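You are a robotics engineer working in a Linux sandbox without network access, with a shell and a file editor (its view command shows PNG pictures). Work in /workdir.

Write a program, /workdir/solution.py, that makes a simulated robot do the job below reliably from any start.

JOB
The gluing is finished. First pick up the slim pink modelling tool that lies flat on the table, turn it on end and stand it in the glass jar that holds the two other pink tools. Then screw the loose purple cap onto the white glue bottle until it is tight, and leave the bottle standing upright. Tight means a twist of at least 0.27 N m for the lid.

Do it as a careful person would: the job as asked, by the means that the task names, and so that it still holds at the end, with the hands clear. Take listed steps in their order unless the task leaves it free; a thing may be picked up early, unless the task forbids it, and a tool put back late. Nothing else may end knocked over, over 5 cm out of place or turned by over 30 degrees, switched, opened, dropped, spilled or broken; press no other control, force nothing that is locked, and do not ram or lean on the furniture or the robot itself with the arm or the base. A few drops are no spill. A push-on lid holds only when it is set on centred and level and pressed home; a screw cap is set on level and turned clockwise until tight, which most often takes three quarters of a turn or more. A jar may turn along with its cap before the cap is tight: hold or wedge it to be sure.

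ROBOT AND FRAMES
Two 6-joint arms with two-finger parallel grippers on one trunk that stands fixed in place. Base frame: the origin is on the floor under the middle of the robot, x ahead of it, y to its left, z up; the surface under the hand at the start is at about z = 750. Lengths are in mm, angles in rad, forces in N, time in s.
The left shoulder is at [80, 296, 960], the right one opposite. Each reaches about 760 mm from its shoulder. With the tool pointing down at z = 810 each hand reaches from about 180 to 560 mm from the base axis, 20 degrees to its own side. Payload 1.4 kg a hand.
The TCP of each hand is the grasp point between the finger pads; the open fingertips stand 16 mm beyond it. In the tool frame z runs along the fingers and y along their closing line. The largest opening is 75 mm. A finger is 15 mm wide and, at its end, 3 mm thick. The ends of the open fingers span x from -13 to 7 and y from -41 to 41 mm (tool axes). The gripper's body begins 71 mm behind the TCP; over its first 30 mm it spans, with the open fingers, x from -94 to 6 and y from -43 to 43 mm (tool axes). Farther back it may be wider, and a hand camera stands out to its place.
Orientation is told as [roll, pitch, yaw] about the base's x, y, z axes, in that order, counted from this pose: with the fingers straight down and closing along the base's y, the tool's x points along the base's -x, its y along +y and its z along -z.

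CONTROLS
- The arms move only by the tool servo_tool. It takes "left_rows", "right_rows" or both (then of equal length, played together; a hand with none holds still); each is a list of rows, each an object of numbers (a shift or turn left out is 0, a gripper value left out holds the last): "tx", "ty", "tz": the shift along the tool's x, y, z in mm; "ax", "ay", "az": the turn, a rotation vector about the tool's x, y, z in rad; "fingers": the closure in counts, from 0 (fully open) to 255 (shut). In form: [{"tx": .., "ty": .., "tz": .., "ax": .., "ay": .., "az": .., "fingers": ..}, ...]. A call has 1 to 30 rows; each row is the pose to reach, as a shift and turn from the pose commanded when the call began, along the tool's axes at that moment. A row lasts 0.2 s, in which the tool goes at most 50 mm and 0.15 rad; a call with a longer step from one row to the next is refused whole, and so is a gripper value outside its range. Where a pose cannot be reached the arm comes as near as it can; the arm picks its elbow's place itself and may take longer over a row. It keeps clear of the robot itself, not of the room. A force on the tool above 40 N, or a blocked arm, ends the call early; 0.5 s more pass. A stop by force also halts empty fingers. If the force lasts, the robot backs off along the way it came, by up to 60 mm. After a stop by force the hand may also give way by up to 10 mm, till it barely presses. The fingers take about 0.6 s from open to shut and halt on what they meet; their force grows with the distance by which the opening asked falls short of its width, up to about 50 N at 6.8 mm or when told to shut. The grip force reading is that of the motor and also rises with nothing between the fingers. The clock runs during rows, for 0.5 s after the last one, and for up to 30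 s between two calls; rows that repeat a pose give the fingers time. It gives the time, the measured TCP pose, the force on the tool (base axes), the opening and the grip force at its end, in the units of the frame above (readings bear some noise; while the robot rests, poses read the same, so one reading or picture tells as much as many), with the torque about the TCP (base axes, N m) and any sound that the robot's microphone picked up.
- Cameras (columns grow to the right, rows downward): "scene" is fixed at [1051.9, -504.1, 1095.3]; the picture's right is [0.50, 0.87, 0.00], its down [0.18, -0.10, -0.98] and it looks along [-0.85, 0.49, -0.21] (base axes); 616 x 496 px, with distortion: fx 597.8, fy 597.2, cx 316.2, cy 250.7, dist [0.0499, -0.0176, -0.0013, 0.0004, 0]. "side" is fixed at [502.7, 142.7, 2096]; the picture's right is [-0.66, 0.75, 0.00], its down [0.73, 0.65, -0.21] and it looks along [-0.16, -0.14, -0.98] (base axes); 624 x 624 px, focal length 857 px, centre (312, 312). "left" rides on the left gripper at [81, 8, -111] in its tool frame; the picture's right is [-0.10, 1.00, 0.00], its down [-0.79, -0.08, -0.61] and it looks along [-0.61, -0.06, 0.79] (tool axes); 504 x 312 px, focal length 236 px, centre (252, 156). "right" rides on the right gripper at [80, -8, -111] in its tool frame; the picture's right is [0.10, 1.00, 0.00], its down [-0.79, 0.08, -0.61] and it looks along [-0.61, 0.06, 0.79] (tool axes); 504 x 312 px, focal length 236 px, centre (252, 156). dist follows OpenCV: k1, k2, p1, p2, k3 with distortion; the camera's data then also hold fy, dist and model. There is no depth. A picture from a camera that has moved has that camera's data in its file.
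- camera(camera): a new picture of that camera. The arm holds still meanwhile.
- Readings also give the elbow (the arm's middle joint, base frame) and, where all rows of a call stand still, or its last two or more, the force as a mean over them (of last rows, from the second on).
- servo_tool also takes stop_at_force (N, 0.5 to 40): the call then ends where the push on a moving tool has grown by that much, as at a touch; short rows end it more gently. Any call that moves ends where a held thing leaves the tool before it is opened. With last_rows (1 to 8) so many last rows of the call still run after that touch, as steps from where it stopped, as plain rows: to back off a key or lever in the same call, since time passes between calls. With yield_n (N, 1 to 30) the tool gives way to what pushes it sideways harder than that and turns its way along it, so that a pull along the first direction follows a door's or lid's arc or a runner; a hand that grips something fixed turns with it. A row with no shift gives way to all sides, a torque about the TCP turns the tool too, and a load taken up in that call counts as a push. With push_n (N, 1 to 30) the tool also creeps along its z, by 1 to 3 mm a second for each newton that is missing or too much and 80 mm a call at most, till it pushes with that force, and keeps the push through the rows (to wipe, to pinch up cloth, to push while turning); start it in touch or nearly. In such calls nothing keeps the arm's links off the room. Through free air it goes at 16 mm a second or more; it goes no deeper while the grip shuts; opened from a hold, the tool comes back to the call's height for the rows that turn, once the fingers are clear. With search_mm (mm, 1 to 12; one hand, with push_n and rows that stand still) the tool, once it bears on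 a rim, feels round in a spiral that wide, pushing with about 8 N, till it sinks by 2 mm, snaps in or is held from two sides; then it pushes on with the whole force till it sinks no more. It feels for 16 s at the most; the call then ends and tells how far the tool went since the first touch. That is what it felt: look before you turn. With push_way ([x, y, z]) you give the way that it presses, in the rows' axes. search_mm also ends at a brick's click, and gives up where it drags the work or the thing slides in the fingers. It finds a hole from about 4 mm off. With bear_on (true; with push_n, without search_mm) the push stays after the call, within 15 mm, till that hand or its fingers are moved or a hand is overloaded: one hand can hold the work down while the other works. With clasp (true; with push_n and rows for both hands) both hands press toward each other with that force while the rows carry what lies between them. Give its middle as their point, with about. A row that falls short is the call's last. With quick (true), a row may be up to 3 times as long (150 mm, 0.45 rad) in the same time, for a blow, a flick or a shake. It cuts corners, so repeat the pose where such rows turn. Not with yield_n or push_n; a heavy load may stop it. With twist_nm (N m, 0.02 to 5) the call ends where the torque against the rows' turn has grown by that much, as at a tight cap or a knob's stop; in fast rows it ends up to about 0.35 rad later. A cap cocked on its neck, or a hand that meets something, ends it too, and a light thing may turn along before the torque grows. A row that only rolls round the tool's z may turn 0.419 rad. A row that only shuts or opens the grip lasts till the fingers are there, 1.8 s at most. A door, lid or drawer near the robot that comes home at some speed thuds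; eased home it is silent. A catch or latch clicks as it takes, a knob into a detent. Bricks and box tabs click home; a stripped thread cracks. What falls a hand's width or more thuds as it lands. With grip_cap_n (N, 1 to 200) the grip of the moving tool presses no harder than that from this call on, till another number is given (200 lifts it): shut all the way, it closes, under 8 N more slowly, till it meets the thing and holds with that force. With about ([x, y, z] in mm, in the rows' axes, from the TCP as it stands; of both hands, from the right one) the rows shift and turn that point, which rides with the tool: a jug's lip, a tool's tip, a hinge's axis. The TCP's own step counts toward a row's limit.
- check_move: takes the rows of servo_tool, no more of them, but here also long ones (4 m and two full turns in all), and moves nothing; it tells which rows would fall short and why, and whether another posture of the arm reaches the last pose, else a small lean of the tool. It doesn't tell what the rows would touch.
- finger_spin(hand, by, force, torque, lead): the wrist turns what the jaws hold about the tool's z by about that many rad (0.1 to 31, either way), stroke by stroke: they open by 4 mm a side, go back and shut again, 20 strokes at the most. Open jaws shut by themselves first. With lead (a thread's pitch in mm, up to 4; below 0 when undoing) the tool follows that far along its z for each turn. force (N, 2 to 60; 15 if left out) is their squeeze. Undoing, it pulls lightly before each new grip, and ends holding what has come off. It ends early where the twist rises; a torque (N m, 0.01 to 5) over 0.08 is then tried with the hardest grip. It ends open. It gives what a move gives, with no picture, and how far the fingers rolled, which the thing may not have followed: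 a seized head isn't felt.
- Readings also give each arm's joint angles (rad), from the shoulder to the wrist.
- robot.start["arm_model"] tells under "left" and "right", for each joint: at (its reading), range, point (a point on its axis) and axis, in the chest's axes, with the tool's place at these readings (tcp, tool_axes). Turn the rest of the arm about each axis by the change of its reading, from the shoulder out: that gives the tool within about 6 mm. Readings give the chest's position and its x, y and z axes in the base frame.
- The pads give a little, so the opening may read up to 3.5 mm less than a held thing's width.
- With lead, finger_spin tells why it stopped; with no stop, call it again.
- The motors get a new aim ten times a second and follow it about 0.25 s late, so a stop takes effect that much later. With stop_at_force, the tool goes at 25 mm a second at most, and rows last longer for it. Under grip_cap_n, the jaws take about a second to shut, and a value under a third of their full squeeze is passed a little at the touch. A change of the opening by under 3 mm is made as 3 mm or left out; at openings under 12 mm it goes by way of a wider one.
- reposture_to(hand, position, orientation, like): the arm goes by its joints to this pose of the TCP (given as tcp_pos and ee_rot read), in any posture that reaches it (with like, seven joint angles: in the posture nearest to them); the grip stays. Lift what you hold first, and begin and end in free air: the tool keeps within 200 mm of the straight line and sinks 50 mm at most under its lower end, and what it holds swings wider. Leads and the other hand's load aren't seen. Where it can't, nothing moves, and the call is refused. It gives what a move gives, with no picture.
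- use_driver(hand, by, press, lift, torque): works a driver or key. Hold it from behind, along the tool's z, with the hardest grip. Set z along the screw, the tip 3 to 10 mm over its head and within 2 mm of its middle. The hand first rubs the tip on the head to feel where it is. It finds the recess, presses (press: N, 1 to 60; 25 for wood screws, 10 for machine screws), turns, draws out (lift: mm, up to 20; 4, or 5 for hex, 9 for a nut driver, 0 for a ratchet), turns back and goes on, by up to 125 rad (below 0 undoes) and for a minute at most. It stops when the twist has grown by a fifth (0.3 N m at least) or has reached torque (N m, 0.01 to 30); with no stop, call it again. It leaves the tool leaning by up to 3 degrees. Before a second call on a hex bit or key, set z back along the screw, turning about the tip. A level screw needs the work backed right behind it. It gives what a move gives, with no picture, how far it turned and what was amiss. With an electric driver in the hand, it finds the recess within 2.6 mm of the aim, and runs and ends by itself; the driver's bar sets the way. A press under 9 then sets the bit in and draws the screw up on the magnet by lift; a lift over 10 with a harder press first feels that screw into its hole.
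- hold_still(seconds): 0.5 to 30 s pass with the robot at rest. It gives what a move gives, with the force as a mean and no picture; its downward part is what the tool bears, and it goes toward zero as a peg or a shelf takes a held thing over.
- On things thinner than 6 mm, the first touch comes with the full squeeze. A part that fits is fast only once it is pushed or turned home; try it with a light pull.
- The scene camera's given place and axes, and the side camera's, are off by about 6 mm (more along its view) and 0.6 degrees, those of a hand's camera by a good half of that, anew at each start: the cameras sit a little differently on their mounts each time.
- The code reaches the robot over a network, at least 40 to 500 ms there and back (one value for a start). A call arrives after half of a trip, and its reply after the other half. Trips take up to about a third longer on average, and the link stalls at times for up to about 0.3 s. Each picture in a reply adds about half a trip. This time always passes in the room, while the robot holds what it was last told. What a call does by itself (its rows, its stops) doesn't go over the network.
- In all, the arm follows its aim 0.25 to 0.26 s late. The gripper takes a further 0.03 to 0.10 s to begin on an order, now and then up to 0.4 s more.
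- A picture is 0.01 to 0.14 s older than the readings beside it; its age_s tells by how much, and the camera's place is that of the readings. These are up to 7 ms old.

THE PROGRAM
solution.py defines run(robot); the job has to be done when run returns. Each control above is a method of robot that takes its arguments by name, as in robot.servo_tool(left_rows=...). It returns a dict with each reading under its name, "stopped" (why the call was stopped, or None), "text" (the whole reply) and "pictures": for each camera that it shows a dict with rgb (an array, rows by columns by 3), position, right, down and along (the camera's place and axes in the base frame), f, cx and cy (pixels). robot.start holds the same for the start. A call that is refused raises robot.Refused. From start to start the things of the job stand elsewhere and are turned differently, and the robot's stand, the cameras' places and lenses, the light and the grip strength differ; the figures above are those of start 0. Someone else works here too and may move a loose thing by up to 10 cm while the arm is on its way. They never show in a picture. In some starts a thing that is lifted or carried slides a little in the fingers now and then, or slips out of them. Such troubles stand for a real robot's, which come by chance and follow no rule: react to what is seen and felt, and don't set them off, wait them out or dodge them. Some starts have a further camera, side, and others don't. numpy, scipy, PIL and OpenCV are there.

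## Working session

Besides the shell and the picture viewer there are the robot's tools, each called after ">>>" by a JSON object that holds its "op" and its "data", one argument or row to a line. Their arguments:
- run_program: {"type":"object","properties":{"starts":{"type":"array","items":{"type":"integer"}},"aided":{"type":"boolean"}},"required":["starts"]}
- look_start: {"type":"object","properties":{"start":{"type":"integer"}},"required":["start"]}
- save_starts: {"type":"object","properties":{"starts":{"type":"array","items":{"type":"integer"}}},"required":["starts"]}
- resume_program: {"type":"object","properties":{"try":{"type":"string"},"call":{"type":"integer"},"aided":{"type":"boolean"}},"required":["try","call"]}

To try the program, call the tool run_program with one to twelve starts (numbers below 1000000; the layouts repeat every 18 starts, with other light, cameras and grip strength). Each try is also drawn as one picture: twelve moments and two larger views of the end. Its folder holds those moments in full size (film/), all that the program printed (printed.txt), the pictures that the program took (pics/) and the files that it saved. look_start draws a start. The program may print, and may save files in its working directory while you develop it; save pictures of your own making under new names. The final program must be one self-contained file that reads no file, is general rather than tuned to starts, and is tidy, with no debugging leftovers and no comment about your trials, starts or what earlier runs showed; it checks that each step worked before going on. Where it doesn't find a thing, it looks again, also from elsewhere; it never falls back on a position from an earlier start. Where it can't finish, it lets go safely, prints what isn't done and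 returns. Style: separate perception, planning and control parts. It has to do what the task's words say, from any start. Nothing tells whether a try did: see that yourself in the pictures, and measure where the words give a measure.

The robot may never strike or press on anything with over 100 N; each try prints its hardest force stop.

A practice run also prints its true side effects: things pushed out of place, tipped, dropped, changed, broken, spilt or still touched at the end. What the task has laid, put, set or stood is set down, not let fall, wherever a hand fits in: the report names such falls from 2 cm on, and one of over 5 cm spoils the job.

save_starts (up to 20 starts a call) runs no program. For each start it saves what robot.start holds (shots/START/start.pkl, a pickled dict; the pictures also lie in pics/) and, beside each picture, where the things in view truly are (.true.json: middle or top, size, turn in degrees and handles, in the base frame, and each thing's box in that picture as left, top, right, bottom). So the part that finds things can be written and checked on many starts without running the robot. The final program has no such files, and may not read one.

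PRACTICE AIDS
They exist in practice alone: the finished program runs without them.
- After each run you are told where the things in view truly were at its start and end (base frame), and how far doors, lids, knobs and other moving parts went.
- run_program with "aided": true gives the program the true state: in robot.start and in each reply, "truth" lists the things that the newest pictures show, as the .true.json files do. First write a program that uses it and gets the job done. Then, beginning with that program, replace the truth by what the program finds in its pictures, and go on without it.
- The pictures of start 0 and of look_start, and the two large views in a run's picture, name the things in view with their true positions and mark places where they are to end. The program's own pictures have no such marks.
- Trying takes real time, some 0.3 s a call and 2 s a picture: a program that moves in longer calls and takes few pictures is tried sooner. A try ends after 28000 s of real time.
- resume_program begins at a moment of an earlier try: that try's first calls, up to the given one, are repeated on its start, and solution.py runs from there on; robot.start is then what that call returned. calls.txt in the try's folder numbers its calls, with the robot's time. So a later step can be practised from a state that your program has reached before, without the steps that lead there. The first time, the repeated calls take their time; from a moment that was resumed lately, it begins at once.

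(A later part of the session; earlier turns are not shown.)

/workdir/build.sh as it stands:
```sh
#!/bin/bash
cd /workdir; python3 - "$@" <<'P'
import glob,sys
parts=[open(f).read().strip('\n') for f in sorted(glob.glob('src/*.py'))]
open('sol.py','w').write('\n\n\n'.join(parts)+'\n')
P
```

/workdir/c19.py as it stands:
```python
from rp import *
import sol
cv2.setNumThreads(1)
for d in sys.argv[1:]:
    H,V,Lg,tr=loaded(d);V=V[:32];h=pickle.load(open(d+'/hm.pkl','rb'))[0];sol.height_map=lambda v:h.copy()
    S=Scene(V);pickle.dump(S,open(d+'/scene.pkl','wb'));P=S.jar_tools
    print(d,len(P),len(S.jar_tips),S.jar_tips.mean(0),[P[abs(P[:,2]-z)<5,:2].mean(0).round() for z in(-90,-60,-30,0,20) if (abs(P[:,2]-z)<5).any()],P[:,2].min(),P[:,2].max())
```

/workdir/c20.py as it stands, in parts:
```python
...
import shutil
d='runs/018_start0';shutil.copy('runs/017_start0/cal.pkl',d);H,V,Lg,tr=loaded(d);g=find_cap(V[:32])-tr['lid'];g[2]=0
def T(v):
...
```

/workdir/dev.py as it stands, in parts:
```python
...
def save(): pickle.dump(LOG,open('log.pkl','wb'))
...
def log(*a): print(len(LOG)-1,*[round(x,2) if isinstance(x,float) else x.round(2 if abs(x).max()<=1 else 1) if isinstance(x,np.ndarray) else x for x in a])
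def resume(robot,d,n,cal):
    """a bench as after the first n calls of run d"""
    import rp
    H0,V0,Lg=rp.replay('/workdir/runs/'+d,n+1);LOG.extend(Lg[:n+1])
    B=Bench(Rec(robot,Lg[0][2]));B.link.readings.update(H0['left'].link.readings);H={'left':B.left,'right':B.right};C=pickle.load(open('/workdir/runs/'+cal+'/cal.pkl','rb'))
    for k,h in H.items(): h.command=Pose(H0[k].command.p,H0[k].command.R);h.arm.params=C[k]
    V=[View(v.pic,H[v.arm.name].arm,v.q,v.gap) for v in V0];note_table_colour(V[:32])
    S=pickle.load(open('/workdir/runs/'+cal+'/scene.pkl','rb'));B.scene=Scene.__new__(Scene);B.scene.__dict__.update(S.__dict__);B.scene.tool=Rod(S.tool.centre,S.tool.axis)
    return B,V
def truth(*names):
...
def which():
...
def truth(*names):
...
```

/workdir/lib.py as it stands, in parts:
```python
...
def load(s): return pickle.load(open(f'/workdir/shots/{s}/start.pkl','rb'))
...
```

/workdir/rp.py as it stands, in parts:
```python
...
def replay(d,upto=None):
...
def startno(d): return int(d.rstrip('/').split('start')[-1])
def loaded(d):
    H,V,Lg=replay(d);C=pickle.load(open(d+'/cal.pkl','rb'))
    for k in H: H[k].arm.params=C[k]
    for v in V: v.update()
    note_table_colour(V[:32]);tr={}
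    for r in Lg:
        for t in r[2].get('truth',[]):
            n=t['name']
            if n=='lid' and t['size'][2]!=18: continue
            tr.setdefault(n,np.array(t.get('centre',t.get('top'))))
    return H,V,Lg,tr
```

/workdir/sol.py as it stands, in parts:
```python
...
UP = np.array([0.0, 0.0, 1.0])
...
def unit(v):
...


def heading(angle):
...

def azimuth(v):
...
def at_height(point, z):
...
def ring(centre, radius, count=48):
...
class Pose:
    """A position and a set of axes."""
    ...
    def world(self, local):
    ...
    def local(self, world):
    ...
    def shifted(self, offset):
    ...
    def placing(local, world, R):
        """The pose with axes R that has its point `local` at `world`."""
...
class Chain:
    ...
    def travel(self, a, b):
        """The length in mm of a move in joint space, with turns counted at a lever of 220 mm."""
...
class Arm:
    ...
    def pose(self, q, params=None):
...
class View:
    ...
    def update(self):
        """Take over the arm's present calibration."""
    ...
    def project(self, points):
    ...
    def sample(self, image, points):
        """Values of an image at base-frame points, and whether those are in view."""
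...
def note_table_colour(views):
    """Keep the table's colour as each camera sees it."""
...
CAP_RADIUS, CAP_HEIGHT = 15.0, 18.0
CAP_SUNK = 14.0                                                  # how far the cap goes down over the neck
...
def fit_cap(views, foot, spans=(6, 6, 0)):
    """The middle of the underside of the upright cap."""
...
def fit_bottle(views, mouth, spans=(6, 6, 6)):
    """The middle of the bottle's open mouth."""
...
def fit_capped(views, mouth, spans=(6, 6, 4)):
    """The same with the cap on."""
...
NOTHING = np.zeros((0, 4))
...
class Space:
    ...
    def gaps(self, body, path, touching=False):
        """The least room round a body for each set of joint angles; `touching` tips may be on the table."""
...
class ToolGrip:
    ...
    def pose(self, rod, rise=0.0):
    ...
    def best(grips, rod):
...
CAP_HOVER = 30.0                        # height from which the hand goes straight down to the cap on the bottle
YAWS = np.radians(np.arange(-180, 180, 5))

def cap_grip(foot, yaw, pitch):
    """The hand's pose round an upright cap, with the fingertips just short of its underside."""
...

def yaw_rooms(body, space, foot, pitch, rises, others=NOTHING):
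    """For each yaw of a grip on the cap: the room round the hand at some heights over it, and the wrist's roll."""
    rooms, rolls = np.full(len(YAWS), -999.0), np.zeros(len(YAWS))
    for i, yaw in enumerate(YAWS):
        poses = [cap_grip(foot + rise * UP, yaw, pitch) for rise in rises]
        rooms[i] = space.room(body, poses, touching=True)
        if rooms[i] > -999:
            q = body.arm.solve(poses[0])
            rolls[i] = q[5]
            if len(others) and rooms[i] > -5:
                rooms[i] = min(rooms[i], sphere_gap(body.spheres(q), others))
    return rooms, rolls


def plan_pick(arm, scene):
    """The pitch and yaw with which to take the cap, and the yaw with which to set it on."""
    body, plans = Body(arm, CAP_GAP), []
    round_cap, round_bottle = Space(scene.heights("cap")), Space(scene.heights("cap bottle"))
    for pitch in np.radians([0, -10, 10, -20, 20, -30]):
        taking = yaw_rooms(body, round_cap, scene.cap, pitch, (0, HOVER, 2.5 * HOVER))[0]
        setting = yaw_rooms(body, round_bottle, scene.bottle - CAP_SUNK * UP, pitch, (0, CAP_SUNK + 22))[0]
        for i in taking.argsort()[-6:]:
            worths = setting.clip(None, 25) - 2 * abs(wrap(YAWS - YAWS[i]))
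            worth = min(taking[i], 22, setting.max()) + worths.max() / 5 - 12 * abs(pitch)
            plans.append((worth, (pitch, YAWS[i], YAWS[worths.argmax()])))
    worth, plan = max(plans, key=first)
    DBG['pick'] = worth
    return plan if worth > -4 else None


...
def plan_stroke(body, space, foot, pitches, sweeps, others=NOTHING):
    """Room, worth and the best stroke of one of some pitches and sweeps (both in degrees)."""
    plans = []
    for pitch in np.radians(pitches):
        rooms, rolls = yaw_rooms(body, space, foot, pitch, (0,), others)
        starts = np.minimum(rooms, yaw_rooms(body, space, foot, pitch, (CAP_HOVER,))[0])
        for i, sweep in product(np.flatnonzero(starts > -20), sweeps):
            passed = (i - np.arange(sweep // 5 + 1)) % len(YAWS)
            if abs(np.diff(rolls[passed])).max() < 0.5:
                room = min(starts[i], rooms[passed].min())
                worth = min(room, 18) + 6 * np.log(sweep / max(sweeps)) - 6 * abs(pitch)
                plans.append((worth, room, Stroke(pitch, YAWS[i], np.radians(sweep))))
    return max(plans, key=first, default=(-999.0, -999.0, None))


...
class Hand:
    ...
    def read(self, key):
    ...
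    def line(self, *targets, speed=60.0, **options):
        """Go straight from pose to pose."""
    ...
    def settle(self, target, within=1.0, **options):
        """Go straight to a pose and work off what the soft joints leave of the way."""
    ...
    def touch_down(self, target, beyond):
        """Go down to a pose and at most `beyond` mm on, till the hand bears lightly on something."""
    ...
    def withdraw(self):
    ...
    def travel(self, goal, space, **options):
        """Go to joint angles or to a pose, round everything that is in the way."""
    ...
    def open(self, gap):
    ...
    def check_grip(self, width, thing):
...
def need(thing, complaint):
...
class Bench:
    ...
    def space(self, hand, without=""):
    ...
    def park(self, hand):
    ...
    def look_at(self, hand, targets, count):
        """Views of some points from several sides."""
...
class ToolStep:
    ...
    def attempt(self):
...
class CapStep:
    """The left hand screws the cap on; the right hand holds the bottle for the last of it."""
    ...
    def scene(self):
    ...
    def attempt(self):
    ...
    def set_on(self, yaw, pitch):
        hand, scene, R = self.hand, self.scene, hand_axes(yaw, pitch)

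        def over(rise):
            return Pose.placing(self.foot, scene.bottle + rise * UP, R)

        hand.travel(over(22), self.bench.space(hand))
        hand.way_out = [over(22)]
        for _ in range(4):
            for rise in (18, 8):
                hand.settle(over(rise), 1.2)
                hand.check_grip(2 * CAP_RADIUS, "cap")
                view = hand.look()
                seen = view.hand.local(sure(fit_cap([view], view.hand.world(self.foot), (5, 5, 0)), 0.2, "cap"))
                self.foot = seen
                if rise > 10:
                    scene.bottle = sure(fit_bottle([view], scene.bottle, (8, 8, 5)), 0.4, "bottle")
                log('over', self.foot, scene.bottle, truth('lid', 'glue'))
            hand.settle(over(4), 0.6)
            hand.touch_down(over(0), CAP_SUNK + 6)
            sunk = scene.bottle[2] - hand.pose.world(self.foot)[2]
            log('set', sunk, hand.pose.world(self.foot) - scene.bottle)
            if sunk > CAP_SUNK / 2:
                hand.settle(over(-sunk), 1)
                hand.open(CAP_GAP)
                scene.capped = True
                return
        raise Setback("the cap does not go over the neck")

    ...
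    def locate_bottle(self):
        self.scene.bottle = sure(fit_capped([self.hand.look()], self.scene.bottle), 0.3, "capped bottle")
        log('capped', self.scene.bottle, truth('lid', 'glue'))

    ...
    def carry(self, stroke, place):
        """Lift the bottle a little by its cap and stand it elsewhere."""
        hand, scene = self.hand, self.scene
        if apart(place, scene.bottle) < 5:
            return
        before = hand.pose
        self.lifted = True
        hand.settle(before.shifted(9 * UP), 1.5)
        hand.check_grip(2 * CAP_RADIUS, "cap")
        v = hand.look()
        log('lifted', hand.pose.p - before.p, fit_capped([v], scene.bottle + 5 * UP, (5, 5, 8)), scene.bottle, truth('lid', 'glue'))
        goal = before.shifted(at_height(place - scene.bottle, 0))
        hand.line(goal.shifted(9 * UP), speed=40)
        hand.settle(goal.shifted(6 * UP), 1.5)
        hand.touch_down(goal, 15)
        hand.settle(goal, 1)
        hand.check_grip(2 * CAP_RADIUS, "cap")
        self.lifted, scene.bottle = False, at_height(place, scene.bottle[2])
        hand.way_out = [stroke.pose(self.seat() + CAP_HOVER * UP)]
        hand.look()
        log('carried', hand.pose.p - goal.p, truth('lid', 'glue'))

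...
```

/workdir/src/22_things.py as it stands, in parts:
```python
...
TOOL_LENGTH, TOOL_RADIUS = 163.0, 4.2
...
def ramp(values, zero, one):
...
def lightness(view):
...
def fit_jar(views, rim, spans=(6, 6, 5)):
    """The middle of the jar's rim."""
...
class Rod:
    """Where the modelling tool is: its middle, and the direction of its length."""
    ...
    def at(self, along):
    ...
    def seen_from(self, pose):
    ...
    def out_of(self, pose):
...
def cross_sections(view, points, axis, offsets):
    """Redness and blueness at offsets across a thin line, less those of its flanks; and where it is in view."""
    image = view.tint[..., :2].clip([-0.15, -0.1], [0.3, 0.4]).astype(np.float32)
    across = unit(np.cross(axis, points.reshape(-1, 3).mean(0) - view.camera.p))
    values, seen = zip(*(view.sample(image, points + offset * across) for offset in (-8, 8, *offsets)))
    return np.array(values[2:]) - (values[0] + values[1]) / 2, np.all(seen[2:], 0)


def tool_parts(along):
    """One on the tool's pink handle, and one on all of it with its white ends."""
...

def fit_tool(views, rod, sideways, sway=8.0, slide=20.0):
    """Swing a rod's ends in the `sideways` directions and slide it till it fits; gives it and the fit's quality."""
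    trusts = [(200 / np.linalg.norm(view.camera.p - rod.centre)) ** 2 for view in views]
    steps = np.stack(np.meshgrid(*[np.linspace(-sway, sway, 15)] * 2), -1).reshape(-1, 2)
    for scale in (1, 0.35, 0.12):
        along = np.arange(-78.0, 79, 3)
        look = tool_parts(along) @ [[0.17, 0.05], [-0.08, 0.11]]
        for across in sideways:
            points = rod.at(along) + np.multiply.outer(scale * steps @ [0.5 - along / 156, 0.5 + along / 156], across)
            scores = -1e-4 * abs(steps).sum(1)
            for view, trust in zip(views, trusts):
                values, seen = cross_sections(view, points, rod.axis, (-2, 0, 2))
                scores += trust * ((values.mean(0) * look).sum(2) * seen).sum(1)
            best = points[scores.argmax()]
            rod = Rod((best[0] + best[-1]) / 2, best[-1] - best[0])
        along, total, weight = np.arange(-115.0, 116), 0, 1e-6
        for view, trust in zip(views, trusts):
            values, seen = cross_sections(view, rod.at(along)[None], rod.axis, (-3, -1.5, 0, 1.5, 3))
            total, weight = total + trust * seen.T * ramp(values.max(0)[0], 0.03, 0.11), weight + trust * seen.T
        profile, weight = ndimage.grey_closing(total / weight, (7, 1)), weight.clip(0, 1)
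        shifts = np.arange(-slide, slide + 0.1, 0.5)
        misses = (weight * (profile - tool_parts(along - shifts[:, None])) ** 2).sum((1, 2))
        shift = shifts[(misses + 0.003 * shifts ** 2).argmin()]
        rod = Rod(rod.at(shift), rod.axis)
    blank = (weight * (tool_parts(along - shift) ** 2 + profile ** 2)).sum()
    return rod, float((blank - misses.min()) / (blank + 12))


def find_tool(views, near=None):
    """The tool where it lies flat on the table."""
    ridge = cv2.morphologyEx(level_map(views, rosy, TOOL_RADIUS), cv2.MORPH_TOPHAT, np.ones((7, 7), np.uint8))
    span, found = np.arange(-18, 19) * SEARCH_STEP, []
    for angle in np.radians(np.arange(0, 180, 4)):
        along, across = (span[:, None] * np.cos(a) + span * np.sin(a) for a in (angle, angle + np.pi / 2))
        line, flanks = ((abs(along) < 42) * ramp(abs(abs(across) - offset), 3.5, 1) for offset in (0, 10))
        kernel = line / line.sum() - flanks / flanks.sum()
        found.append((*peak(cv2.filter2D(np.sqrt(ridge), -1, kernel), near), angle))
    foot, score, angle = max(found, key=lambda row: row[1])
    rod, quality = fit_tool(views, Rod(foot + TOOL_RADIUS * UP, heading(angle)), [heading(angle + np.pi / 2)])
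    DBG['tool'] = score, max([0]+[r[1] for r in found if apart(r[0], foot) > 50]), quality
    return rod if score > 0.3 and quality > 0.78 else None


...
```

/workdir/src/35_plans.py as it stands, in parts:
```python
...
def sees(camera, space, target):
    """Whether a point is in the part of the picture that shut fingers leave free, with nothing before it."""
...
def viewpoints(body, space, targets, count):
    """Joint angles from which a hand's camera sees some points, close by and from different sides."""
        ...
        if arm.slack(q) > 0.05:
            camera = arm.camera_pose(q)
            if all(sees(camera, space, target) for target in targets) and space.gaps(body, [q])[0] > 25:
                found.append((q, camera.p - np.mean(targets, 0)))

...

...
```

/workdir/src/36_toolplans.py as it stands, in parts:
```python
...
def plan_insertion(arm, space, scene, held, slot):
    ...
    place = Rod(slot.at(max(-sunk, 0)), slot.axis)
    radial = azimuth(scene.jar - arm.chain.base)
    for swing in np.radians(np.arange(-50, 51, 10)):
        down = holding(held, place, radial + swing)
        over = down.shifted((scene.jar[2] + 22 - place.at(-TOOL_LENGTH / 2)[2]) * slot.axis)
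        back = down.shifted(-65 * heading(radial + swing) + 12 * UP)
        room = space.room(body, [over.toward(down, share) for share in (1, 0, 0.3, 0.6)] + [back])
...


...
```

View /workdir/v/a.png

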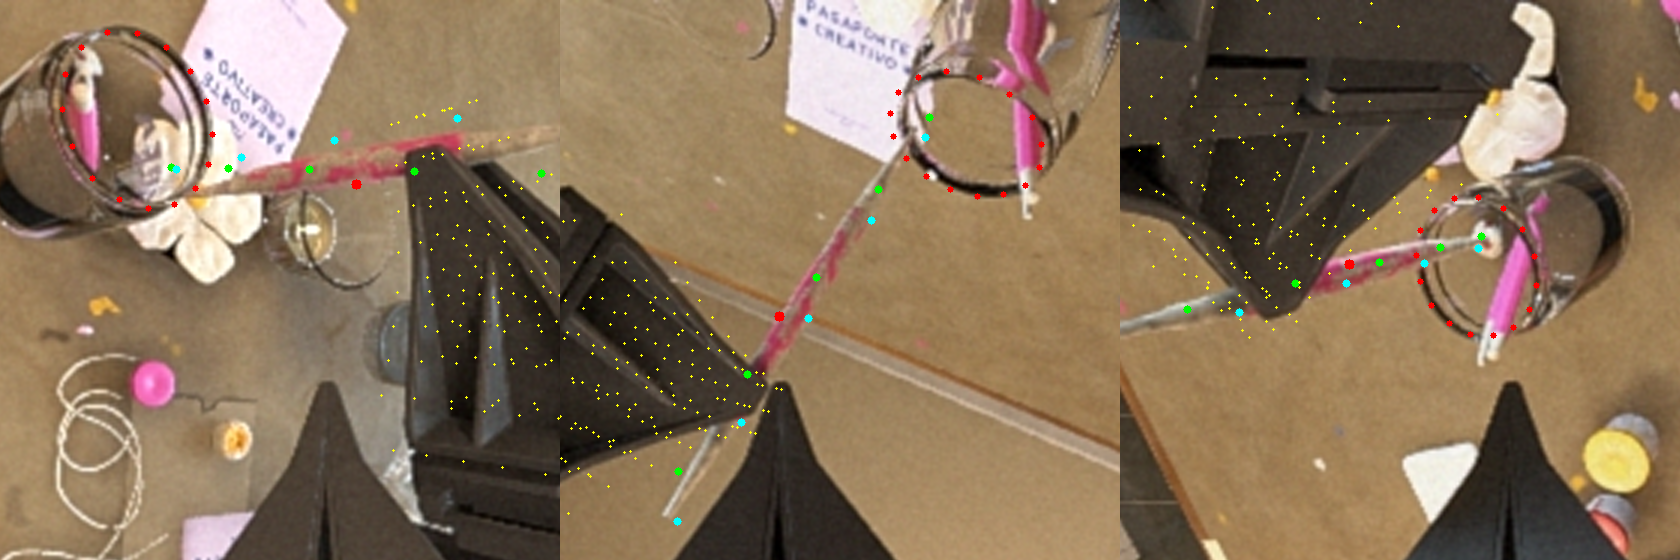

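```bash
cd /workdir && python3 - <<'E'
p='src/22_things.py';s=open(p).read()
a=s.index("def fit_tool(");b=s.index("def find_tool(")
s=s[:a]+'''def swing_rod(views, trusts, rod, sideways, sway):
    """The rod with both its ends shifted sideways, by up to `sway`, to where it fits the views best."""
    along, offsets = np.arange(-78.0, 79, 3), np.linspace(-sway, sway, 17)
    look = tool_parts(along) @ [[0.17, 0.05], [-0.08, 0.11]]
    shifts = np.array(list(product(offsets, repeat=len(sideways)))) @ sideways
    shifts = shifts[np.linalg.norm(shifts, axis=1) < sway + 1e-6]
    lines = np.array(list(product(offsets, repeat=2))) @ [0.5 - along / 156, 0.5 + along / 156]
    scores = -1e-5 * (cdist(shifts, shifts) ** 2 + cdist(shifts, -shifts))
    for view, trust in zip(views, trusts):
        across = unit(np.cross(rod.axis, rod.centre - view.camera.p))
        values, seen = cross_sections(view, rod.at(along) + np.multiply.outer(lines, across), rod.axis, (-2, 0, 2))
        table = ((values.mean(0) * look).sum(2) * seen).sum(1).reshape(17, 17)
        index = 8 + 8 * (shifts @ across) / sway
        scores += trust * ndimage.map_coordinates(table, np.meshgrid(index, index, indexing="ij"), order=1, mode="nearest")
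    ends = rod.at([-78, 78]) + shifts[list(np.unravel_index(scores.argmax(), scores.shape))]
    return Rod(ends.mean(0), ends[1] - ends[0])


def fit_tool(views, rod, sideways, sway=8.0, slide=20.0):
    """Swing a rod's ends in the `sideways` directions and slide it till it fits; gives it and the fit's quality."""
    trusts = [(200 / np.linalg.norm(view.camera.p - rod.centre)) ** 2 for view in views]
    for scale in (1, 0.4, 0.15):
        rod = swing_rod(views, trusts, rod, sideways, scale * sway)
        along, total, weight = np.arange(-115.0, 116), 0, 1e-6
        for view, trust in zip(views, trusts):
            values, seen = cross_sections(view, rod.at(along)[None], rod.axis, (-3, -1.5, 0, 1.5, 3))
            total, weight = total + trust * seen.T * ramp(values.max(0)[0], 0.03, 0.11), weight + trust * seen.T
        profile, weight = ndimage.grey_closing(total / weight, (7, 1)), weight.clip(0, 1)
        shifts = np.arange(-slide, slide + 0.1, 0.5)
        misses = (weight * (profile - tool_parts(along - shifts[:, None])) ** 2).sum((1, 2))
        shift = shifts[(misses + 0.003 * shifts ** 2).argmin()]
        rod = Rod(rod.at(shift), rod.axis)
    blank = (weight * (tool_parts(along - shift) ** 2 + profile ** 2)).sum()
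    return rod, float((blank - misses.min()) / (blank + 12))


'''+s[b:]
s=s.replace('''    values, seen = zip(*(view.sample(image, points + offset * across) for offset in (-8, 8, *offsets)))
    return np.array(values[2:]) - (values[0] + values[1]) / 2, np.all(seen[2:], 0)''','''    values, seen = zip(*(view.sample(image, points + offset * across) for offset in (-8, 8, *offsets)))
    lit = view.sample(lightness(view), points)[0] > -0.75            # not hidden by a hand's dark fingers
    return np.array(values[2:]) - (values[0] + values[1]) / 2, np.all(seen[2:], 0) & lit''')
open(p,'w').write(s)
E
sh build.sh; cat > t14.py <<'E'
from rp import *
ims=[]
for d,n in(('021_start5',106),('018_start0',109),('020_start1',111)):
  c='runs/017_start%d'%startno(d);H,V,Lg=replay('runs/'+d,n+1);C=pickle.load(open(c+'/cal.pkl','rb'))
  for k in H: H[k].arm.params=C[k]
  for v in V: v.update()
  note_table_colour(V[:32]);S=pickle.load(open(c+'/scene.pkl','rb'));P=H['right'].pose
  nom=Rod([34.4,.3,15.5],[-1,0,-.05]).out_of(P);t=time.time();r,q=fit_tool(V[-3:],nom,[P.R[:,2],P.R[:,1]],20);h=r.seen_from(P)
  tr=[t for t in V[-1].truth if 'spoon' in t['name']][0];print(d,q,r.centre,r.axis,h.centre,h.axis,tr['centre'],tr['yaw'],tr['tilt'],fit_jar(V[-3:],S.jar),time.time()-t)
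  print([float(np.percentile(lightness(v)[v.free==0],75).round(2)) for v in V[-3:]])
  row=[]
  for v in V[-3:]:
    I=cv2.resize(v.rgb[...,::-1],None,fx=2,fy=2,interpolation=cv2.INTER_CUBIC);px=lambda p:tuple(int(x) for x in v.project(p)*2+.5)
    for a in(-81.5,-43,0,43,81.5): cv2.circle(I,px(r.at(a)),3,(0,255,0),-1)
    c=np.array(px(r.at(-15)));x0,y0=np.clip(c-190,0,[1008-380,624-380]);row.append(I[y0:y0+380,x0:x0+380])
  ims.append(np.hstack(row))
cv2.imwrite('v/a.png',np.vstack(ims[:2]))
E
OMP_NUM_THREADS=1 python3 t14.py
```

```text
021_start5 0.8608973152262598 [566.82 -10.01 966.45] [ 0.15 -0.09  0.99] [30.91  2.82  6.47] [-0.99 -0.09  0.05] [564.0, -12.0, 971.0] -99.0 94 (array([589.42,  13.94, 861.65]), 0.5534510450665618) 0.11614775657653809
[-0.3799999952316284, 0.05999999865889549, 0.1899999976158142]
018_start0 0.7950897795562788 [508.82  40.37 984.01] [ 0.09 -0.11  0.99] [17.43  2.85  9.83] [-1.   -0.05  0.03] [521.0, 41.0, 989.0] -94.0 93 (array([527.94,  58.34, 863.22]), 0.6151885634604188) 0.12197518348693848
[-0.23999999463558197, 0.09000000357627869, 0.10000000149011612]
020_start1 0.48665732086471464 [471.65  28.91 909.83] [0.08 0.05 1.  ] [88.66 -8.75 15.88] [-1.   -0.03 -0.09] [604.0, -193.0, 754.0] 79.0 0 (array([489.  ,  58.  , 862.17]), 0.48129169496103835) 0.12277460098266602
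[-0.10999999940395355, 0.10000000149011612, 0.07999999821186066]
```

View /workdir/v/a.png

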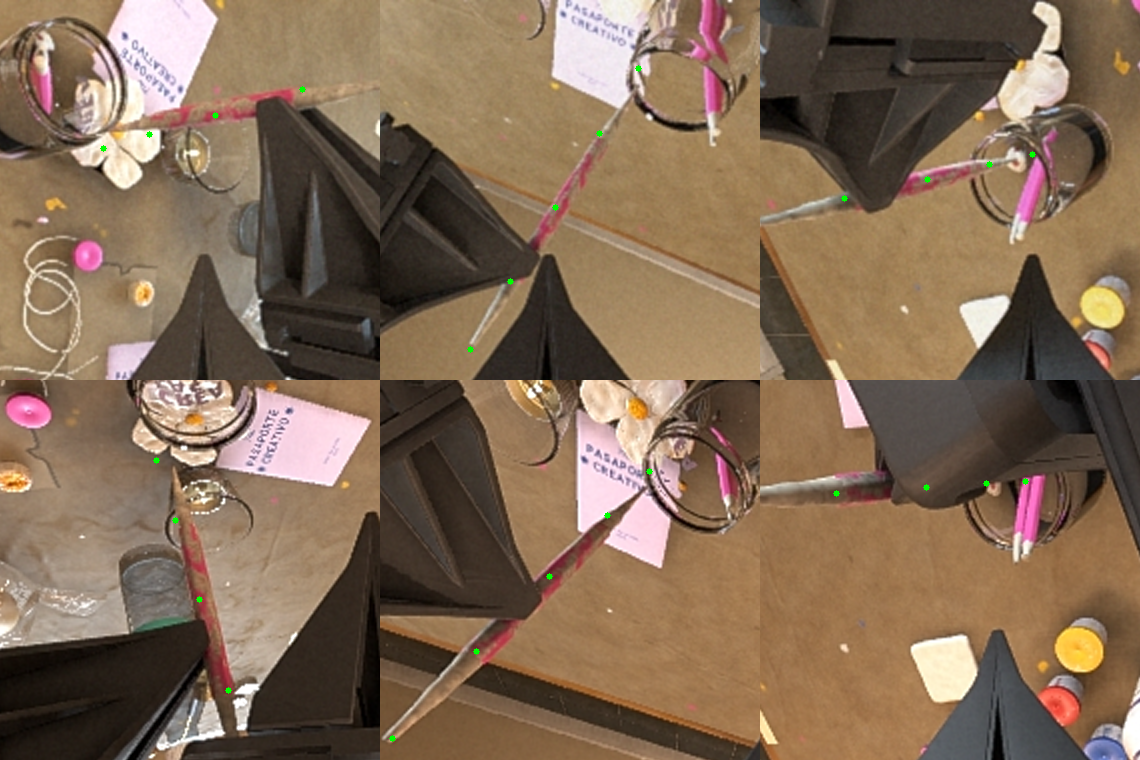

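```bash
cd /workdir && python3 - <<'E'
p='src/22_things.py';s=open(p).read()
s=s.replace("scores = -1e-5 * (cdist(shifts, shifts) ** 2 + cdist(shifts, -shifts))","scores = -6e-4 * cdist(shifts, shifts) ** 2 - 1e-4 * cdist(shifts, -shifts)").replace("rod.axis, (-2, 0, 2))","rod.axis, (-3, -1, 1, 3))")
open(p,'w').write(s)
p='src/35_plans.py';s=open(p).read()
s=s.replace("""            if all(sees(camera, space, target) for target in targets) and space.gaps(body, [q])[0] > 25:
                found.append((q, camera.p - np.mean(targets, 0)))""","""            offset = camera.p - np.mean(targets, 0)
            if unit(offset)[2] < 0.8 and all(sees(camera, space, t) for t in targets) and space.gaps(body, [q])[0] > 32:
                found.append((q, offset))""")
open(p,'w').write(s)
p='src/36_toolplans.py';s=open(p).read()
s=s.replace("""        over = down.shifted((scene.jar[2] + 22 - place.at(-TOOL_LENGTH / 2)[2]) * slot.axis)
""","""        over = down.shifted(entry - place.at(-TOOL_LENGTH / 2))
""").replace("""    radial = azimuth(scene.jar - arm.chain.base)
""","""    entry = scene.jar + 0.4 * at_height(slot.centre - scene.jar, 0) + 24 * UP
    radial = azimuth(scene.jar - arm.chain.base)
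""")
open(p,'w').write(s)
E
sh build.sh; OMP_NUM_THREADS=1 python3 t14.py | grep start | cut -c1-150; OMP_NUM_THREADS=1 python3 c19.py runs/017_start* >/dev/null;cat c20.py | head -20; OMP_NUM_THREADS=1 python3 t9.py
```

```text
021_start5 0.8620071403389334 [568.36  -9.59 963.4 ] [-0.02 -0.08  1.  ] [33.9   1.93  7.93] [-1.    0.02 -0.07] [564.0, -12.0, 971.0] -99.0 94 (array
018_start0 0.8108461398274901 [510.15  38.89 990.37] [ 0.09 -0.08  0.99] [10.91  1.56 10.49] [-1.   -0.02  0.04] [521.0, 41.0, 989.0] -94.0 93 (array(
020_start1 0.4848489066847866 [473.92  26.65 911.88] [0.05 0.08 1.  ] [ 86.79 -11.6   14.21] [-1.    0.01 -0.07] [604.0, -193.0, 754.0] 79.0 0 (array(
from rp import *
import shutil
d='runs/018_start0';shutil.copy('runs/017_start0/cal.pkl',d);H,V,Lg,tr=loaded(d);g=find_cap(V[:32])-tr['lid'];g[2]=0
def T(v):
    t=[t for t in v.truth if 'spoon' in t['name']][0];return Rod(t['centre']+g,heading(np.radians(t['yaw'])))
for i in(32,33,35,36):
    r=T(V[i]);w=np.cross(UP,r.axis)
    for a,b in((0,0),(12,5),(-12,-5),(0,30)):
        f,q=fit_tool([V[i]],Rod(r.at(a)+b*w,r.axis),[w]);print(((f.centre-r.centre)@np.c_[r.axis,w]).round(1),round(q,2),end=' | ')
    print()
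pose=V[38].hand;r=Rod([24,0,15.5],[-1,0,-.05]).carried(Pose(0*UP,np.eye(3)),pose)
for vs in([39,40],[39,40,41],[39],[40]):
    f,q=fit_tool([V[i] for i in vs],r,pose.R.T[:0:-1],18);print(pose.local(f.centre),f.axis@pose.R,q)
print([t for t in V[40].truth if 'spoon' in t['name']],f.centre-g)
0 6.6s [-20.1    9.51  40.  ] (1, -36, 0.0, -12.0) (array([-20., -70.]), 78) -12.000000000000002
1 6.0s [-31.77   8.95  30.  ] (1, -30, 30.0, 0.0) (array([ 150., -140.]), 78) 0.0
4 6.3s [-2.24  7.   30.  ] (1, -36, 0.0, -6.0) (array([-20., -70.]), 88) -12.000000000000002
5 5.9s [-1.63 10.14 40.  ] (1, -36, 0.0, -6.0) (array([-20., -70.]), 78) -6.000000000000001
10 6.1s [-17.5   10.82  40.  ] (1, -30, 0.0, -12.0) (array([-20., -80.]), 87) -6.000000000000001
15 7.1s [ 1.41  7.93 40.  ] (1, -36, 0.0, -12.0) (array([-20., -70.]), 77) -12.000000000000002
20 7.2s [-18.41   7.44  40.  ] (1, -30, 0.0, -12.0) (array([-20., -80.]), 78) -12.000000000000002
27 6.5s [-28.36   8.01  40.  ] (1, -30, 10.0, -12.0) (array([-20., -70.]), 88) -12.000000000000002
```

```bash
cd /workdir && cat > e8.py <<'E'
def run(robot):
  try:
    d='017_start%d'%which();B,V=resume(robot,d,68,d);T=CapStep(B);T.attempt();B.park(B.left);B.look_at(B.left,[B.scene.bottle],2);print(truth('lid','glue'))
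  finally: save()
E
cat sol.py dev.py e8.py > solution.py
```

```text
(no output)
```

>>> {"op": "resume_program", "data": {
  "try": "017_start0",
  "call": 68,
  "aided": true
}}

```text
start 0: the program crashed; ended at 141 s after 21 calls; force stops 0; side effects: glue/cap is still touched; picture: runs/022_start0/film.png
truly, at the start (base frame, mm): spoon modelling tool middle [501.0, -53.0, 754.0], turned 78.0 degrees; tool jar top [540.0, 61.0, 756.0], turned 111.0 degrees; glue bottle middle [460.0, 236.0, 826.0], turned 96.0 degrees; paint brush middle [341.0, 194.0, 837.0], turned 90.0 degrees; paint brush middle [334.0, 150.0, 838.0], turned 91.0 degrees; paint brush middle [376.0, 165.0, 837.0], turned 90.0 degrees; brush cup middle [350.0, 170.0, 795.0], turned 90.0 degrees; banding wheel plate middle [385.0, 335.0, 800.0], turned to -0.0 degrees (shut 0.0, open 360.0); banding wheel middle [385.0, 335.0, 770.0], turned 90.0 degrees; clear plastic bag middle [402.0, -232.0, 770.0]; white clay ball middle [397.0, -256.0, 772.0]; lid middle [420.0, 110.0, 759.0], turned 90.0 degrees; lid middle [545.0, -210.0, 969.0], turned 130.0 degrees; blue paint pot lid middle [522.0, 312.0, 779.0], turned 90.0 degrees; yellow paint pot lid middle [535.0, 200.0, 779.0], turned 90.0 degrees; blue paint pot middle [522.0, 312.0, 765.0], turned 90.0 degrees
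truly, at the end (base frame, mm): spoon modelling tool middle [501.0, -53.0, 754.0], turned 78.0 degrees; tool jar top [540.0, 61.0, 756.0], turned 111.0 degrees; glue bottle middle [460.0, 236.0, 826.0], turned 96.0 degrees; lid middle [457.0, 237.0, 933.0], turned 111.0 degrees; paint brush middle [376.0, 165.0, 837.0], turned 90.0 degrees; paint brush middle [341.0, 194.0, 837.0], turned 90.0 degrees; paint brush middle [334.0, 150.0, 838.0], turned 91.0 degrees; yellow paint pot lid middle [535.0, 200.0, 779.0], turned 90.0 degrees; banding wheel plate middle [385.0, 335.0, 800.0], turned to -0.0 degrees (shut 0.0, open 360.0); blue paint pot lid middle [522.0, 312.0, 779.0], turned 90.0 degrees; red paint pot lid middle [562.0, 258.0, 779.0], turned 90.0 degrees; brush cup middle [350.0, 170.0, 795.0], turned 90.0 degrees; yellow paint pot middle [535.0, 200.0, 765.0], turned 90.0 degrees; blue paint pot middle [522.0, 312.0, 765.0], turned 90.0 degrees; red paint pot middle [562.0, 258.0, 765.0], turned 90.0 degrees; cone modelling tool middle [547.0, 73.0, 826.0], turned 129.0 degrees
truly, parts that move: banding wheel plate turns from 0 (shut) to 360 (open) degrees: -0 at the start, -0 to -0 on the way, -0 at the end; resin lamp drawer slides from 0 (shut) to 100 (open) mm: 0 at the start, 0 to 0 on the way, 0 at the end
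68 pick [ -20. -105.  -85.]
70   fit cap 0.76
70 cap [409.4 105.3 750. ]
72   fit cap 0.72
72 cap [410.2 105.1 750. ]
85 taken -1.77 29.0 [-6.2  0.  17.8]
89   fit cap 0.48
89   fit bottle 0.28
Traceback (most recent call last):
  File "solution.py", line 1972, in run
    d='017_start%d'%which();B,V=resume(robot,d,68,d);T=CapStep(B);T.attempt();B.park(B.left);B.look_at(B.left,[B.scene.bottle],2);print(truth('lid','glue'))
                                                                  ~~~~~~~~~^^
  File "solution.py", line 1712, in attempt
    self.set_on(setting, pitch)
    ~~~~~~~~~~~^^^^^^^^^^^^^^^^
  File "solution.py", line 1765, in set_on
    scene.bottle = sure(fit_bottle([view], scene.bottle, (8, 8, 5)), 0.4, "bottle")
                   ~~~~^^^^^^^^^^^^^^^^^^^^^^^^^^^^^^^^^^^^^^^^^^^^^^^^^^^^^^^^^^^^
  File "solution.py", line 1542, in sure
    return need(found if quality > least else None, f"the {thing} is not seen where it should be")
  File "solution.py", line 1534, in need
    raise Setback(complaint)
<run_path>.Setback: the bottle is not seen where it should be
```

```bash
cd /workdir && cat >> rp.py <<'E'
def withcal(d,upto=None):
    import os
    c='runs/017_start%d'%startno(d);c=d if os.path.exists(d+'/cal.pkl') else c;H,V,Lg=replay(d,upto);C=pickle.load(open(c+'/cal.pkl','rb'))
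    for k in H: H[k].arm.params=C[k]
    for v in V: v.update()
    note_table_colour(V[:32]);return H,V,Lg,pickle.load(open(c+'/scene.pkl','rb'))
def crop(v,pts,centre,size=400,z=3,col=(0,255,0)):
    I=cv2.resize(v.rgb[...,::-1],None,fx=z,fy=z,interpolation=cv2.INTER_CUBIC);px=lambda p:tuple(int(x) for x in v.project(p)*z+(z-1)/2+.5)
    for p in pts: cv2.circle(I,px(p),1,col,-1)
    x0,y0=np.clip(np.array(px(centre))-size//2,0,[504*z-size,312*z-size]);return I[y0:y0+size,x0:x0+size]
def bottle_pts(m): return np.vstack([ring(m,9.8,20),ring(m-19*UP,14.3,24),ring(m-66*UP,27,32)])
E
cat > t15.py <<'E'
from rp import *
H,V,Lg,S=withcal('runs/022_start0');v=V[-1];m,q=fit_bottle([v],S.bottle,(8,8,5));print(S.bottle,m,q,v.hand.world([-6.2,0,17.8]))
cv2.imwrite('v/a.png',np.hstack([crop(v,[],m,500),crop(v,bottle_pts(m),m,500),crop(V[-2],ring(np.array([410.2,105.1,768]),15),np.array([410,105,760.]),500)]))
E
OMP_NUM_THREADS=1 python3 t15.py
```

```text
[448.38 233.12 904.32] [449.05 232.32 903.04] 0.278603604741696 [447.26 231.82 921.25]
```

View /workdir/v/a.png

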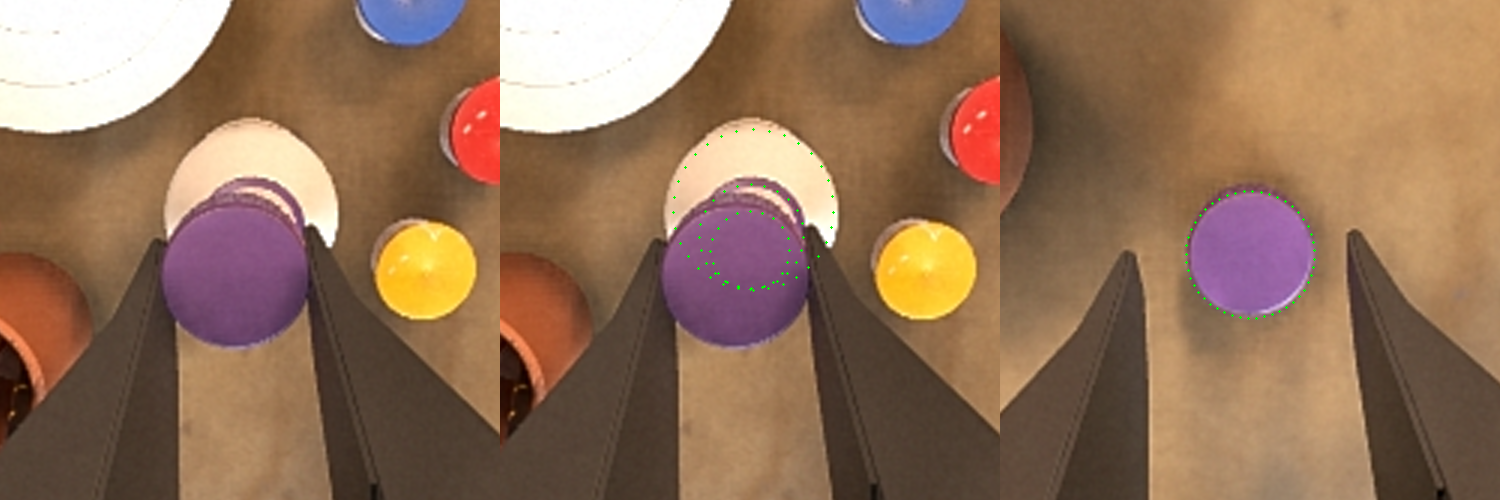

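```bash
cd /workdir && python3 - <<'E'
p='src/37_capplans.py';s=open(p).read()
s=s.replace('''def yaw_rooms(body, space, foot, pitch, rises, others=NOTHING):''','''def yaw_rooms(body, space, foot, pitch, rises, aside=0.0, others=NOTHING):''')
s=s.replace("poses = [cap_grip(foot + rise * UP, yaw, pitch) for rise in rises]","poses = [cap_grip(foot + rise * UP + aside * heading(yaw), yaw, pitch) for rise in rises]")
s=s.replace("yaw_rooms(body, space, foot, pitch, (0,), others)","yaw_rooms(body, space, foot, pitch, (0,), others=others)")
s=s.replace("""        setting = yaw_rooms(body, round_bottle, scene.bottle - CAP_SUNK * UP, pitch, (0, CAP_SUNK + 22))[0]
""","""        setting = np.minimum(yaw_rooms(body, round_bottle, scene.bottle, pitch, (-CAP_SUNK, 20))[0],
                             yaw_rooms(body, round_bottle, scene.bottle, pitch, (20,), CAP_ASIDE)[0])
""")
s=s.replace("YAWS = np","CAP_ASIDE = 26.0                        # how far aside the held cap lets the camera see the bottle's mouth\nYAWS = np")
open(p,'w').write(s)
p='src/51_cap.py';s=open(p).read()
a=s.index("        def over(rise):");b=s.index("            hand.settle(over(4), 0.6)")
s=s[:a]+'''        def over(rise, aside=0.0):
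            return Pose.placing(self.foot, scene.bottle + rise * UP + aside * heading(yaw), R)

        hand.travel(over(20, CAP_ASIDE), self.bench.space(hand))
        for _ in range(4):
            hand.withdraw()
            hand.settle(over(18, CAP_ASIDE), 2)
            hand.check_grip(2 * CAP_RADIUS, "cap")
            view = hand.look()
            self.foot = view.hand.local(sure(fit_cap([view], view.hand.world(self.foot), (5, 5, 0)), 0.3, "cap"))
            scene.bottle = sure(fit_bottle([view], scene.bottle, (8, 8, 5)), 0.4, "bottle")
            log('over', self.foot, scene.bottle, truth('lid', 'glue'))
            hand.line(over(12))
            hand.way_out = [over(20)]
'''+s[b:]
s=s.replace("            hand.touch_down(over(0), CAP_SUNK + 6)\n","            hand.look();log('above', hand.pose.world(self.foot) - scene.bottle, truth('lid', 'glue'))\n            hand.touch_down(over(0), CAP_SUNK + 6)\n")
s=s.replace("fit_capped([self.hand.look()], self.scene.bottle), 0.3","fit_capped([self.hand.look()], self.scene.bottle, (6, 6, 0)), 0.3")
s=s.replace("log('lifted', hand.pose.p - before.p,","log('lifted', hand.pose.p - before.p, hand.arm.pose(hand.aim).p - hand.pose.p, hand.read('wrist_force'),")
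s=s.replace("log('carried', hand.pose.p - goal.p,","log('carried', hand.pose.p - goal.p, hand.arm.pose(hand.aim).p - hand.pose.p, hand.read('wrist_force'),")
open(p,'w').write(s)
E
cat >> dev.py <<'E'
def sure(fit, least, thing):
    found, quality = fit
    if quality<least*1.3: log('  LOWFIT', thing, float(quality))
    QUAL.setdefault(thing,[]).append(round(quality,2))
    return need(found if quality > least*SLACK else None, f"the {thing} is not seen where it should be")
QUAL={};SLACK=1
E
cat > e8.py <<'E'
SLACK=.3
def run(robot):
  try:
    d='017_start%d'%which();B,V=resume(robot,d,68,d);T=CapStep(B);T.attempt();B.park(B.left);B.look_at(B.left,[B.scene.bottle],2);print(truth('lid','glue'))
  except Setback as e: print('SETBACK',e)
  finally: save();print(QUAL)
E
sh build.sh; cat sol.py dev.py e8.py > solution.py
```

```text
(no output)
```

>>> {"op": "resume_program", "data": {
  "try": "017_start0",
  "call": 68,
  "aided": true
}}

```text
start 0: the program ran to its end; ended at 468 s after 206 calls; force stops 0; side effects: none; picture: runs/023_start0/film.png
truly, at the start (base frame, mm): spoon modelling tool middle [501.0, -53.0, 754.0], turned 78.0 degrees; tool jar top [540.0, 61.0, 756.0], turned 111.0 degrees; glue bottle middle [460.0, 236.0, 826.0], turned 96.0 degrees; paint brush middle [341.0, 194.0, 837.0], turned 90.0 degrees; paint brush middle [334.0, 150.0, 838.0], turned 91.0 degrees; paint brush middle [376.0, 165.0, 837.0], turned 90.0 degrees; brush cup middle [350.0, 170.0, 795.0], turned 90.0 degrees; banding wheel plate middle [385.0, 335.0, 800.0], turned to -0.0 degrees (shut 0.0, open 360.0); banding wheel middle [385.0, 335.0, 770.0], turned 90.0 degrees; clear plastic bag middle [402.0, -232.0, 770.0]; white clay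 ball middle [397.0, -256.0, 772.0]; lid middle [420.0, 110.0, 759.0], turned 90.0 degrees; lid middle [545.0, -210.0, 969.0], turned 130.0 degrees; blue paint pot lid middle [522.0, 312.0, 779.0], turned 90.0 degrees; yellow paint pot lid middle [535.0, 200.0, 779.0], turned 90.0 degrees; blue paint pot middle [522.0, 312.0, 765.0], turned 90.0 degrees
truly, at the end (base frame, mm): spoon modelling tool middle [501.0, -53.0, 754.0], turned 78.0 degrees; tool jar top [540.0, 61.0, 756.0], turned 111.0 degrees; glue bottle middle [455.0, 235.0, 826.0], turned -59.0 degrees; lid middle [455.0, 235.0, 898.0], turned 44.0 degrees; paint brush middle [376.0, 165.0, 837.0], turned 90.0 degrees; paint brush middle [341.0, 194.0, 837.0], turned 90.0 degrees; paint brush middle [334.0, 150.0, 838.0], turned 91.0 degrees; brush cup middle [350.0, 170.0, 795.0], turned 90.0 degrees; cone modelling tool middle [547.0, 73.0, 826.0], turned 129.0 degrees; ball modelling tool middle [537.0, 66.0, 825.0], turned 116.0 degrees; yellow paint pot lid middle [535.0, 200.0, 779.0], turned 90.0 degrees; banding wheel plate middle [385.0, 335.0, 800.0], turned to -0.0 degrees (shut 0.0, open 360.0); yellow paint pot middle [535.0, 200.0, 765.0], turned 90.0 degrees; red paint pot lid middle [562.0, 258.0, 779.0], turned 90.0 degrees; glass tool jar middle [540.0, 61.0, 809.0], turned 111.0 degrees; blue paint pot lid middle [522.0, 312.0, 779.0], turned 90.0 degrees
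truly, parts that move: banding wheel plate turns from 0 (shut) to 360 (open) degrees: -0 at the start, -0 to -0 on the way, -0 at the end; resin lamp drawer slides from 0 (shut) to 100 (open) mm: 0 at the start, 0 to 0 on the way, 0 at the end
ken -1.98 28.7 [-4.9  0.  19.8]
88 over [-3.7 -0.4 20.3] [449.7 234.6 901.4] glu[460,236,826]y96t0 lid[457,209,934]y105t1
95 above [ 1.  -1.3  5.8] glu[460,236,826]y96t0 lid[460,237,920]y105t1
97 set 2.56 [ 0.9  0.1 -2.6]
100 over [-3.5 -0.4 20.3] [449.6 232.7 901.7] glu[460,236,826]y96t0 lid[459,212,931]y105t1
107 above [0.8 0.  5.7] glu[460,236,826]y96t0 lid[459,235,920]y105t1
109 set 2.63 [ 1.2  0.8 -2.6]
112 over [-3.5 -0.6 20.3] [449.7 232.6 903.1] glu[460,236,826]y96t0 lid[458,210,931]y105t1
116 above [-0.3 -0.2  4.3] glu[460,236,826]y96t0 lid[459,236,920]y105t1
122 set 15.32 [  0.2   0.2 -15.3]
123 run 31.83 [  0.  35. 160.]
129 capped [450.2 231.8 903.1] glu[460,236,826]y96t0 lid[460,236,900]y105t0
135 capped [449.8 230.4 903.1] glu[460,236,826]y96t0 lid[460,236,900]y105t0
154 twists [0.08 0.06 0.04 0.08 0.1  0.09 0.06 0.1  0.09 0.1  0.1  0.08] [-1.8  0.8 -4.3] [1.7, -0.5, 18.5]
158 capped [444.6 231.1 903.1] glu[454,235,826]y92t0 lid[454,235,899]y-55t0
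173 twists [0.09 0.06 0.03 0.08 0.08 0.05 0.12 0.12 0.11 0.17 0.1  0.13] [-8.5 -0.4 -4.7] [-3.2, -0.4, 19.2]
177 capped [445.1 238.  903.1] glu[454,242,826]y22t0 lid[454,242,898]y144t0
190 twists [0.13 0.14 0.14 0.08 0.17 0.16] [-0.6 -0.8 -3.5] [0.5, 0.4, 17.8]
194 capped [441.8 237.  903.1] glu[451,240,826]y-58t0 lid[451,240,898]y63t0
194 tighten [ -12. -132.    0.] [16.4 14.7 14.7] [ 61.6 -30.   80.   30. ]
197 capped [441.5 238.4 903.1] glu[451,240,826]y-58t0 lid[451,240,898]y63t0
199 capped [441.7 238.1 903.1] glu[451,240,826]y-58t0 lid[451,240,898]y63t0
210 lifted [-0.6  1.1  8.5] [ 2.2 -4.9 17.9] [0.0, 0.3, -4.4] (array([440.49, 237.82, 903.35]), 0.8917465470731257) [441.7 238.1 903.1] glu[449,241,834]y-58t0 lid[450,241,906]y63t0
220 carried [ 0.13 -0.02 -0.38] [-0.5 -1.7  5.3] [4.5, -0.3, 1.0] glu[437,105,827]y-58t0 lid[437,105,898]y63t0
230 held 53.4 [-1.1  0.6 -1.2] glu[437,105,827]y-58t0 lid[437,105,898]y63t0
238 tw 0.19/0.08 0.32/0.13 0.35/0.19 0.40/0.28 0.46/0.30 0.51/0.35 0.56/0.40 glu[438,105,827]y-59t0 lid[438,105,898]y44t0
254 lifted [-0.6 -0.1  9.3] [ 0.6 -6.1 13.7] [3.1, 0.3, -2.6] (array([429.11, 104.9 , 903.77]), 0.9242264851927758) [429.8 105.  903.1] glu[437,108,835]y-59t0 lid[437,108,906]y44t0
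267 carried [-0.36  0.25 -0.11] [ 5.8  2.2 -2. ] [-5.0, -2.0, -1.2] glu[455,235,827]y-59t0 lid[456,235,898]y44t0
glu[455,235,826]y-59t0 lid[455,235,898]y44t0
{'cap': [0.78, 0.73, 0.45, 0.48, 0.44], 'bottle': [0.91, 0.91, 0.88], 'capped bottle': [0.69, 0.67, 0.66, 0.56, 0.6, 0.62, 0.59]}
```

```bash
cd /workdir && cat runs/023_start0/printed.txt | cut -c1-220 | head -24
```

```text
68 pick [ -20. -105.  -90.]
70 cap [409.4 105.3 750. ]
72 cap [410. 105. 750.]
85 taken -1.98 28.7 [-4.9  0.  19.8]
88 over [-3.7 -0.4 20.3] [449.7 234.6 901.4] glu[460,236,826]y96t0 lid[457,209,934]y105t1
95 above [ 1.  -1.3  5.8] glu[460,236,826]y96t0 lid[460,237,920]y105t1
97 set 2.56 [ 0.9  0.1 -2.6]
100 over [-3.5 -0.4 20.3] [449.6 232.7 901.7] glu[460,236,826]y96t0 lid[459,212,931]y105t1
107 above [0.8 0.  5.7] glu[460,236,826]y96t0 lid[459,235,920]y105t1
109 set 2.63 [ 1.2  0.8 -2.6]
112 over [-3.5 -0.6 20.3] [449.7 232.6 903.1] glu[460,236,826]y96t0 lid[458,210,931]y105t1
116 above [-0.3 -0.2  4.3] glu[460,236,826]y96t0 lid[459,236,920]y105t1
122 set 15.32 [  0.2   0.2 -15.3]
123 run 31.83 [  0.  35. 160.]
129 capped [450.2 231.8 903.1] glu[460,236,826]y96t0 lid[460,236,900]y105t0
135 capped [449.8 230.4 903.1] glu[460,236,826]y96t0 lid[460,236,900]y105t0
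154 twists [0.08 0.06 0.04 0.08 0.1  0.09 0.06 0.1  0.09 0.1  0.1  0.08] [-1.8  0.8 -4.3] [1.7, -0.5, 18.5]
158 capped [444.6 231.1 903.1] glu[454,235,826]y92t0 lid[454,235,899]y-55t0
173 twists [0.09 0.06 0.03 0.08 0.08 0.05 0.12 0.12 0.11 0.17 0.1  0.13] [-8.5 -0.4 -4.7] [-3.2, -0.4, 19.2]
177 capped [445.1 238.  903.1] glu[454,242,826]y22t0 lid[454,242,898]y144t0
190 twists [0.13 0.14 0.14 0.08 0.17 0.16] [-0.6 -0.8 -3.5] [0.5, 0.4, 17.8]
194 capped [441.8 237.  903.1] glu[451,240,826]y-58t0 lid[451,240,898]y63t0
194 tighten [ -12. -132.    0.] [16.4 14.7 14.7] [ 61.6 -30.   80.   30. ]
197 capped [441.5 238.4 903.1] glu[451,240,826]y-58t0 lid[451,240,898]y63t0
```

```bash
cd /workdir && cat > t15.py <<'E'
from rp import *
H,V,Lg,S=withcal('runs/023_start0');R=[v for v in V[32:] if v.arm.name=='right'];m=np.array([429.8,105,899.])
ims=[]
for v in R:
    I=cv2.resize(v.rgb[...,::-1],None,fx=1.5,fy=1.5);
    for p in bottle_pts(m): cv2.circle(I,tuple(int(x) for x in v.project(p)*1.5),1,(0,255,0),-1)
    ims.append(I);print(v.camera.p)
cv2.imwrite('v/a.png',np.hstack(ims))
E
OMP_NUM_THREADS=1 python3 t15.py
```

```text
[346.67 -62.4  824.16]
[370.67 -19.05 789.04]
```

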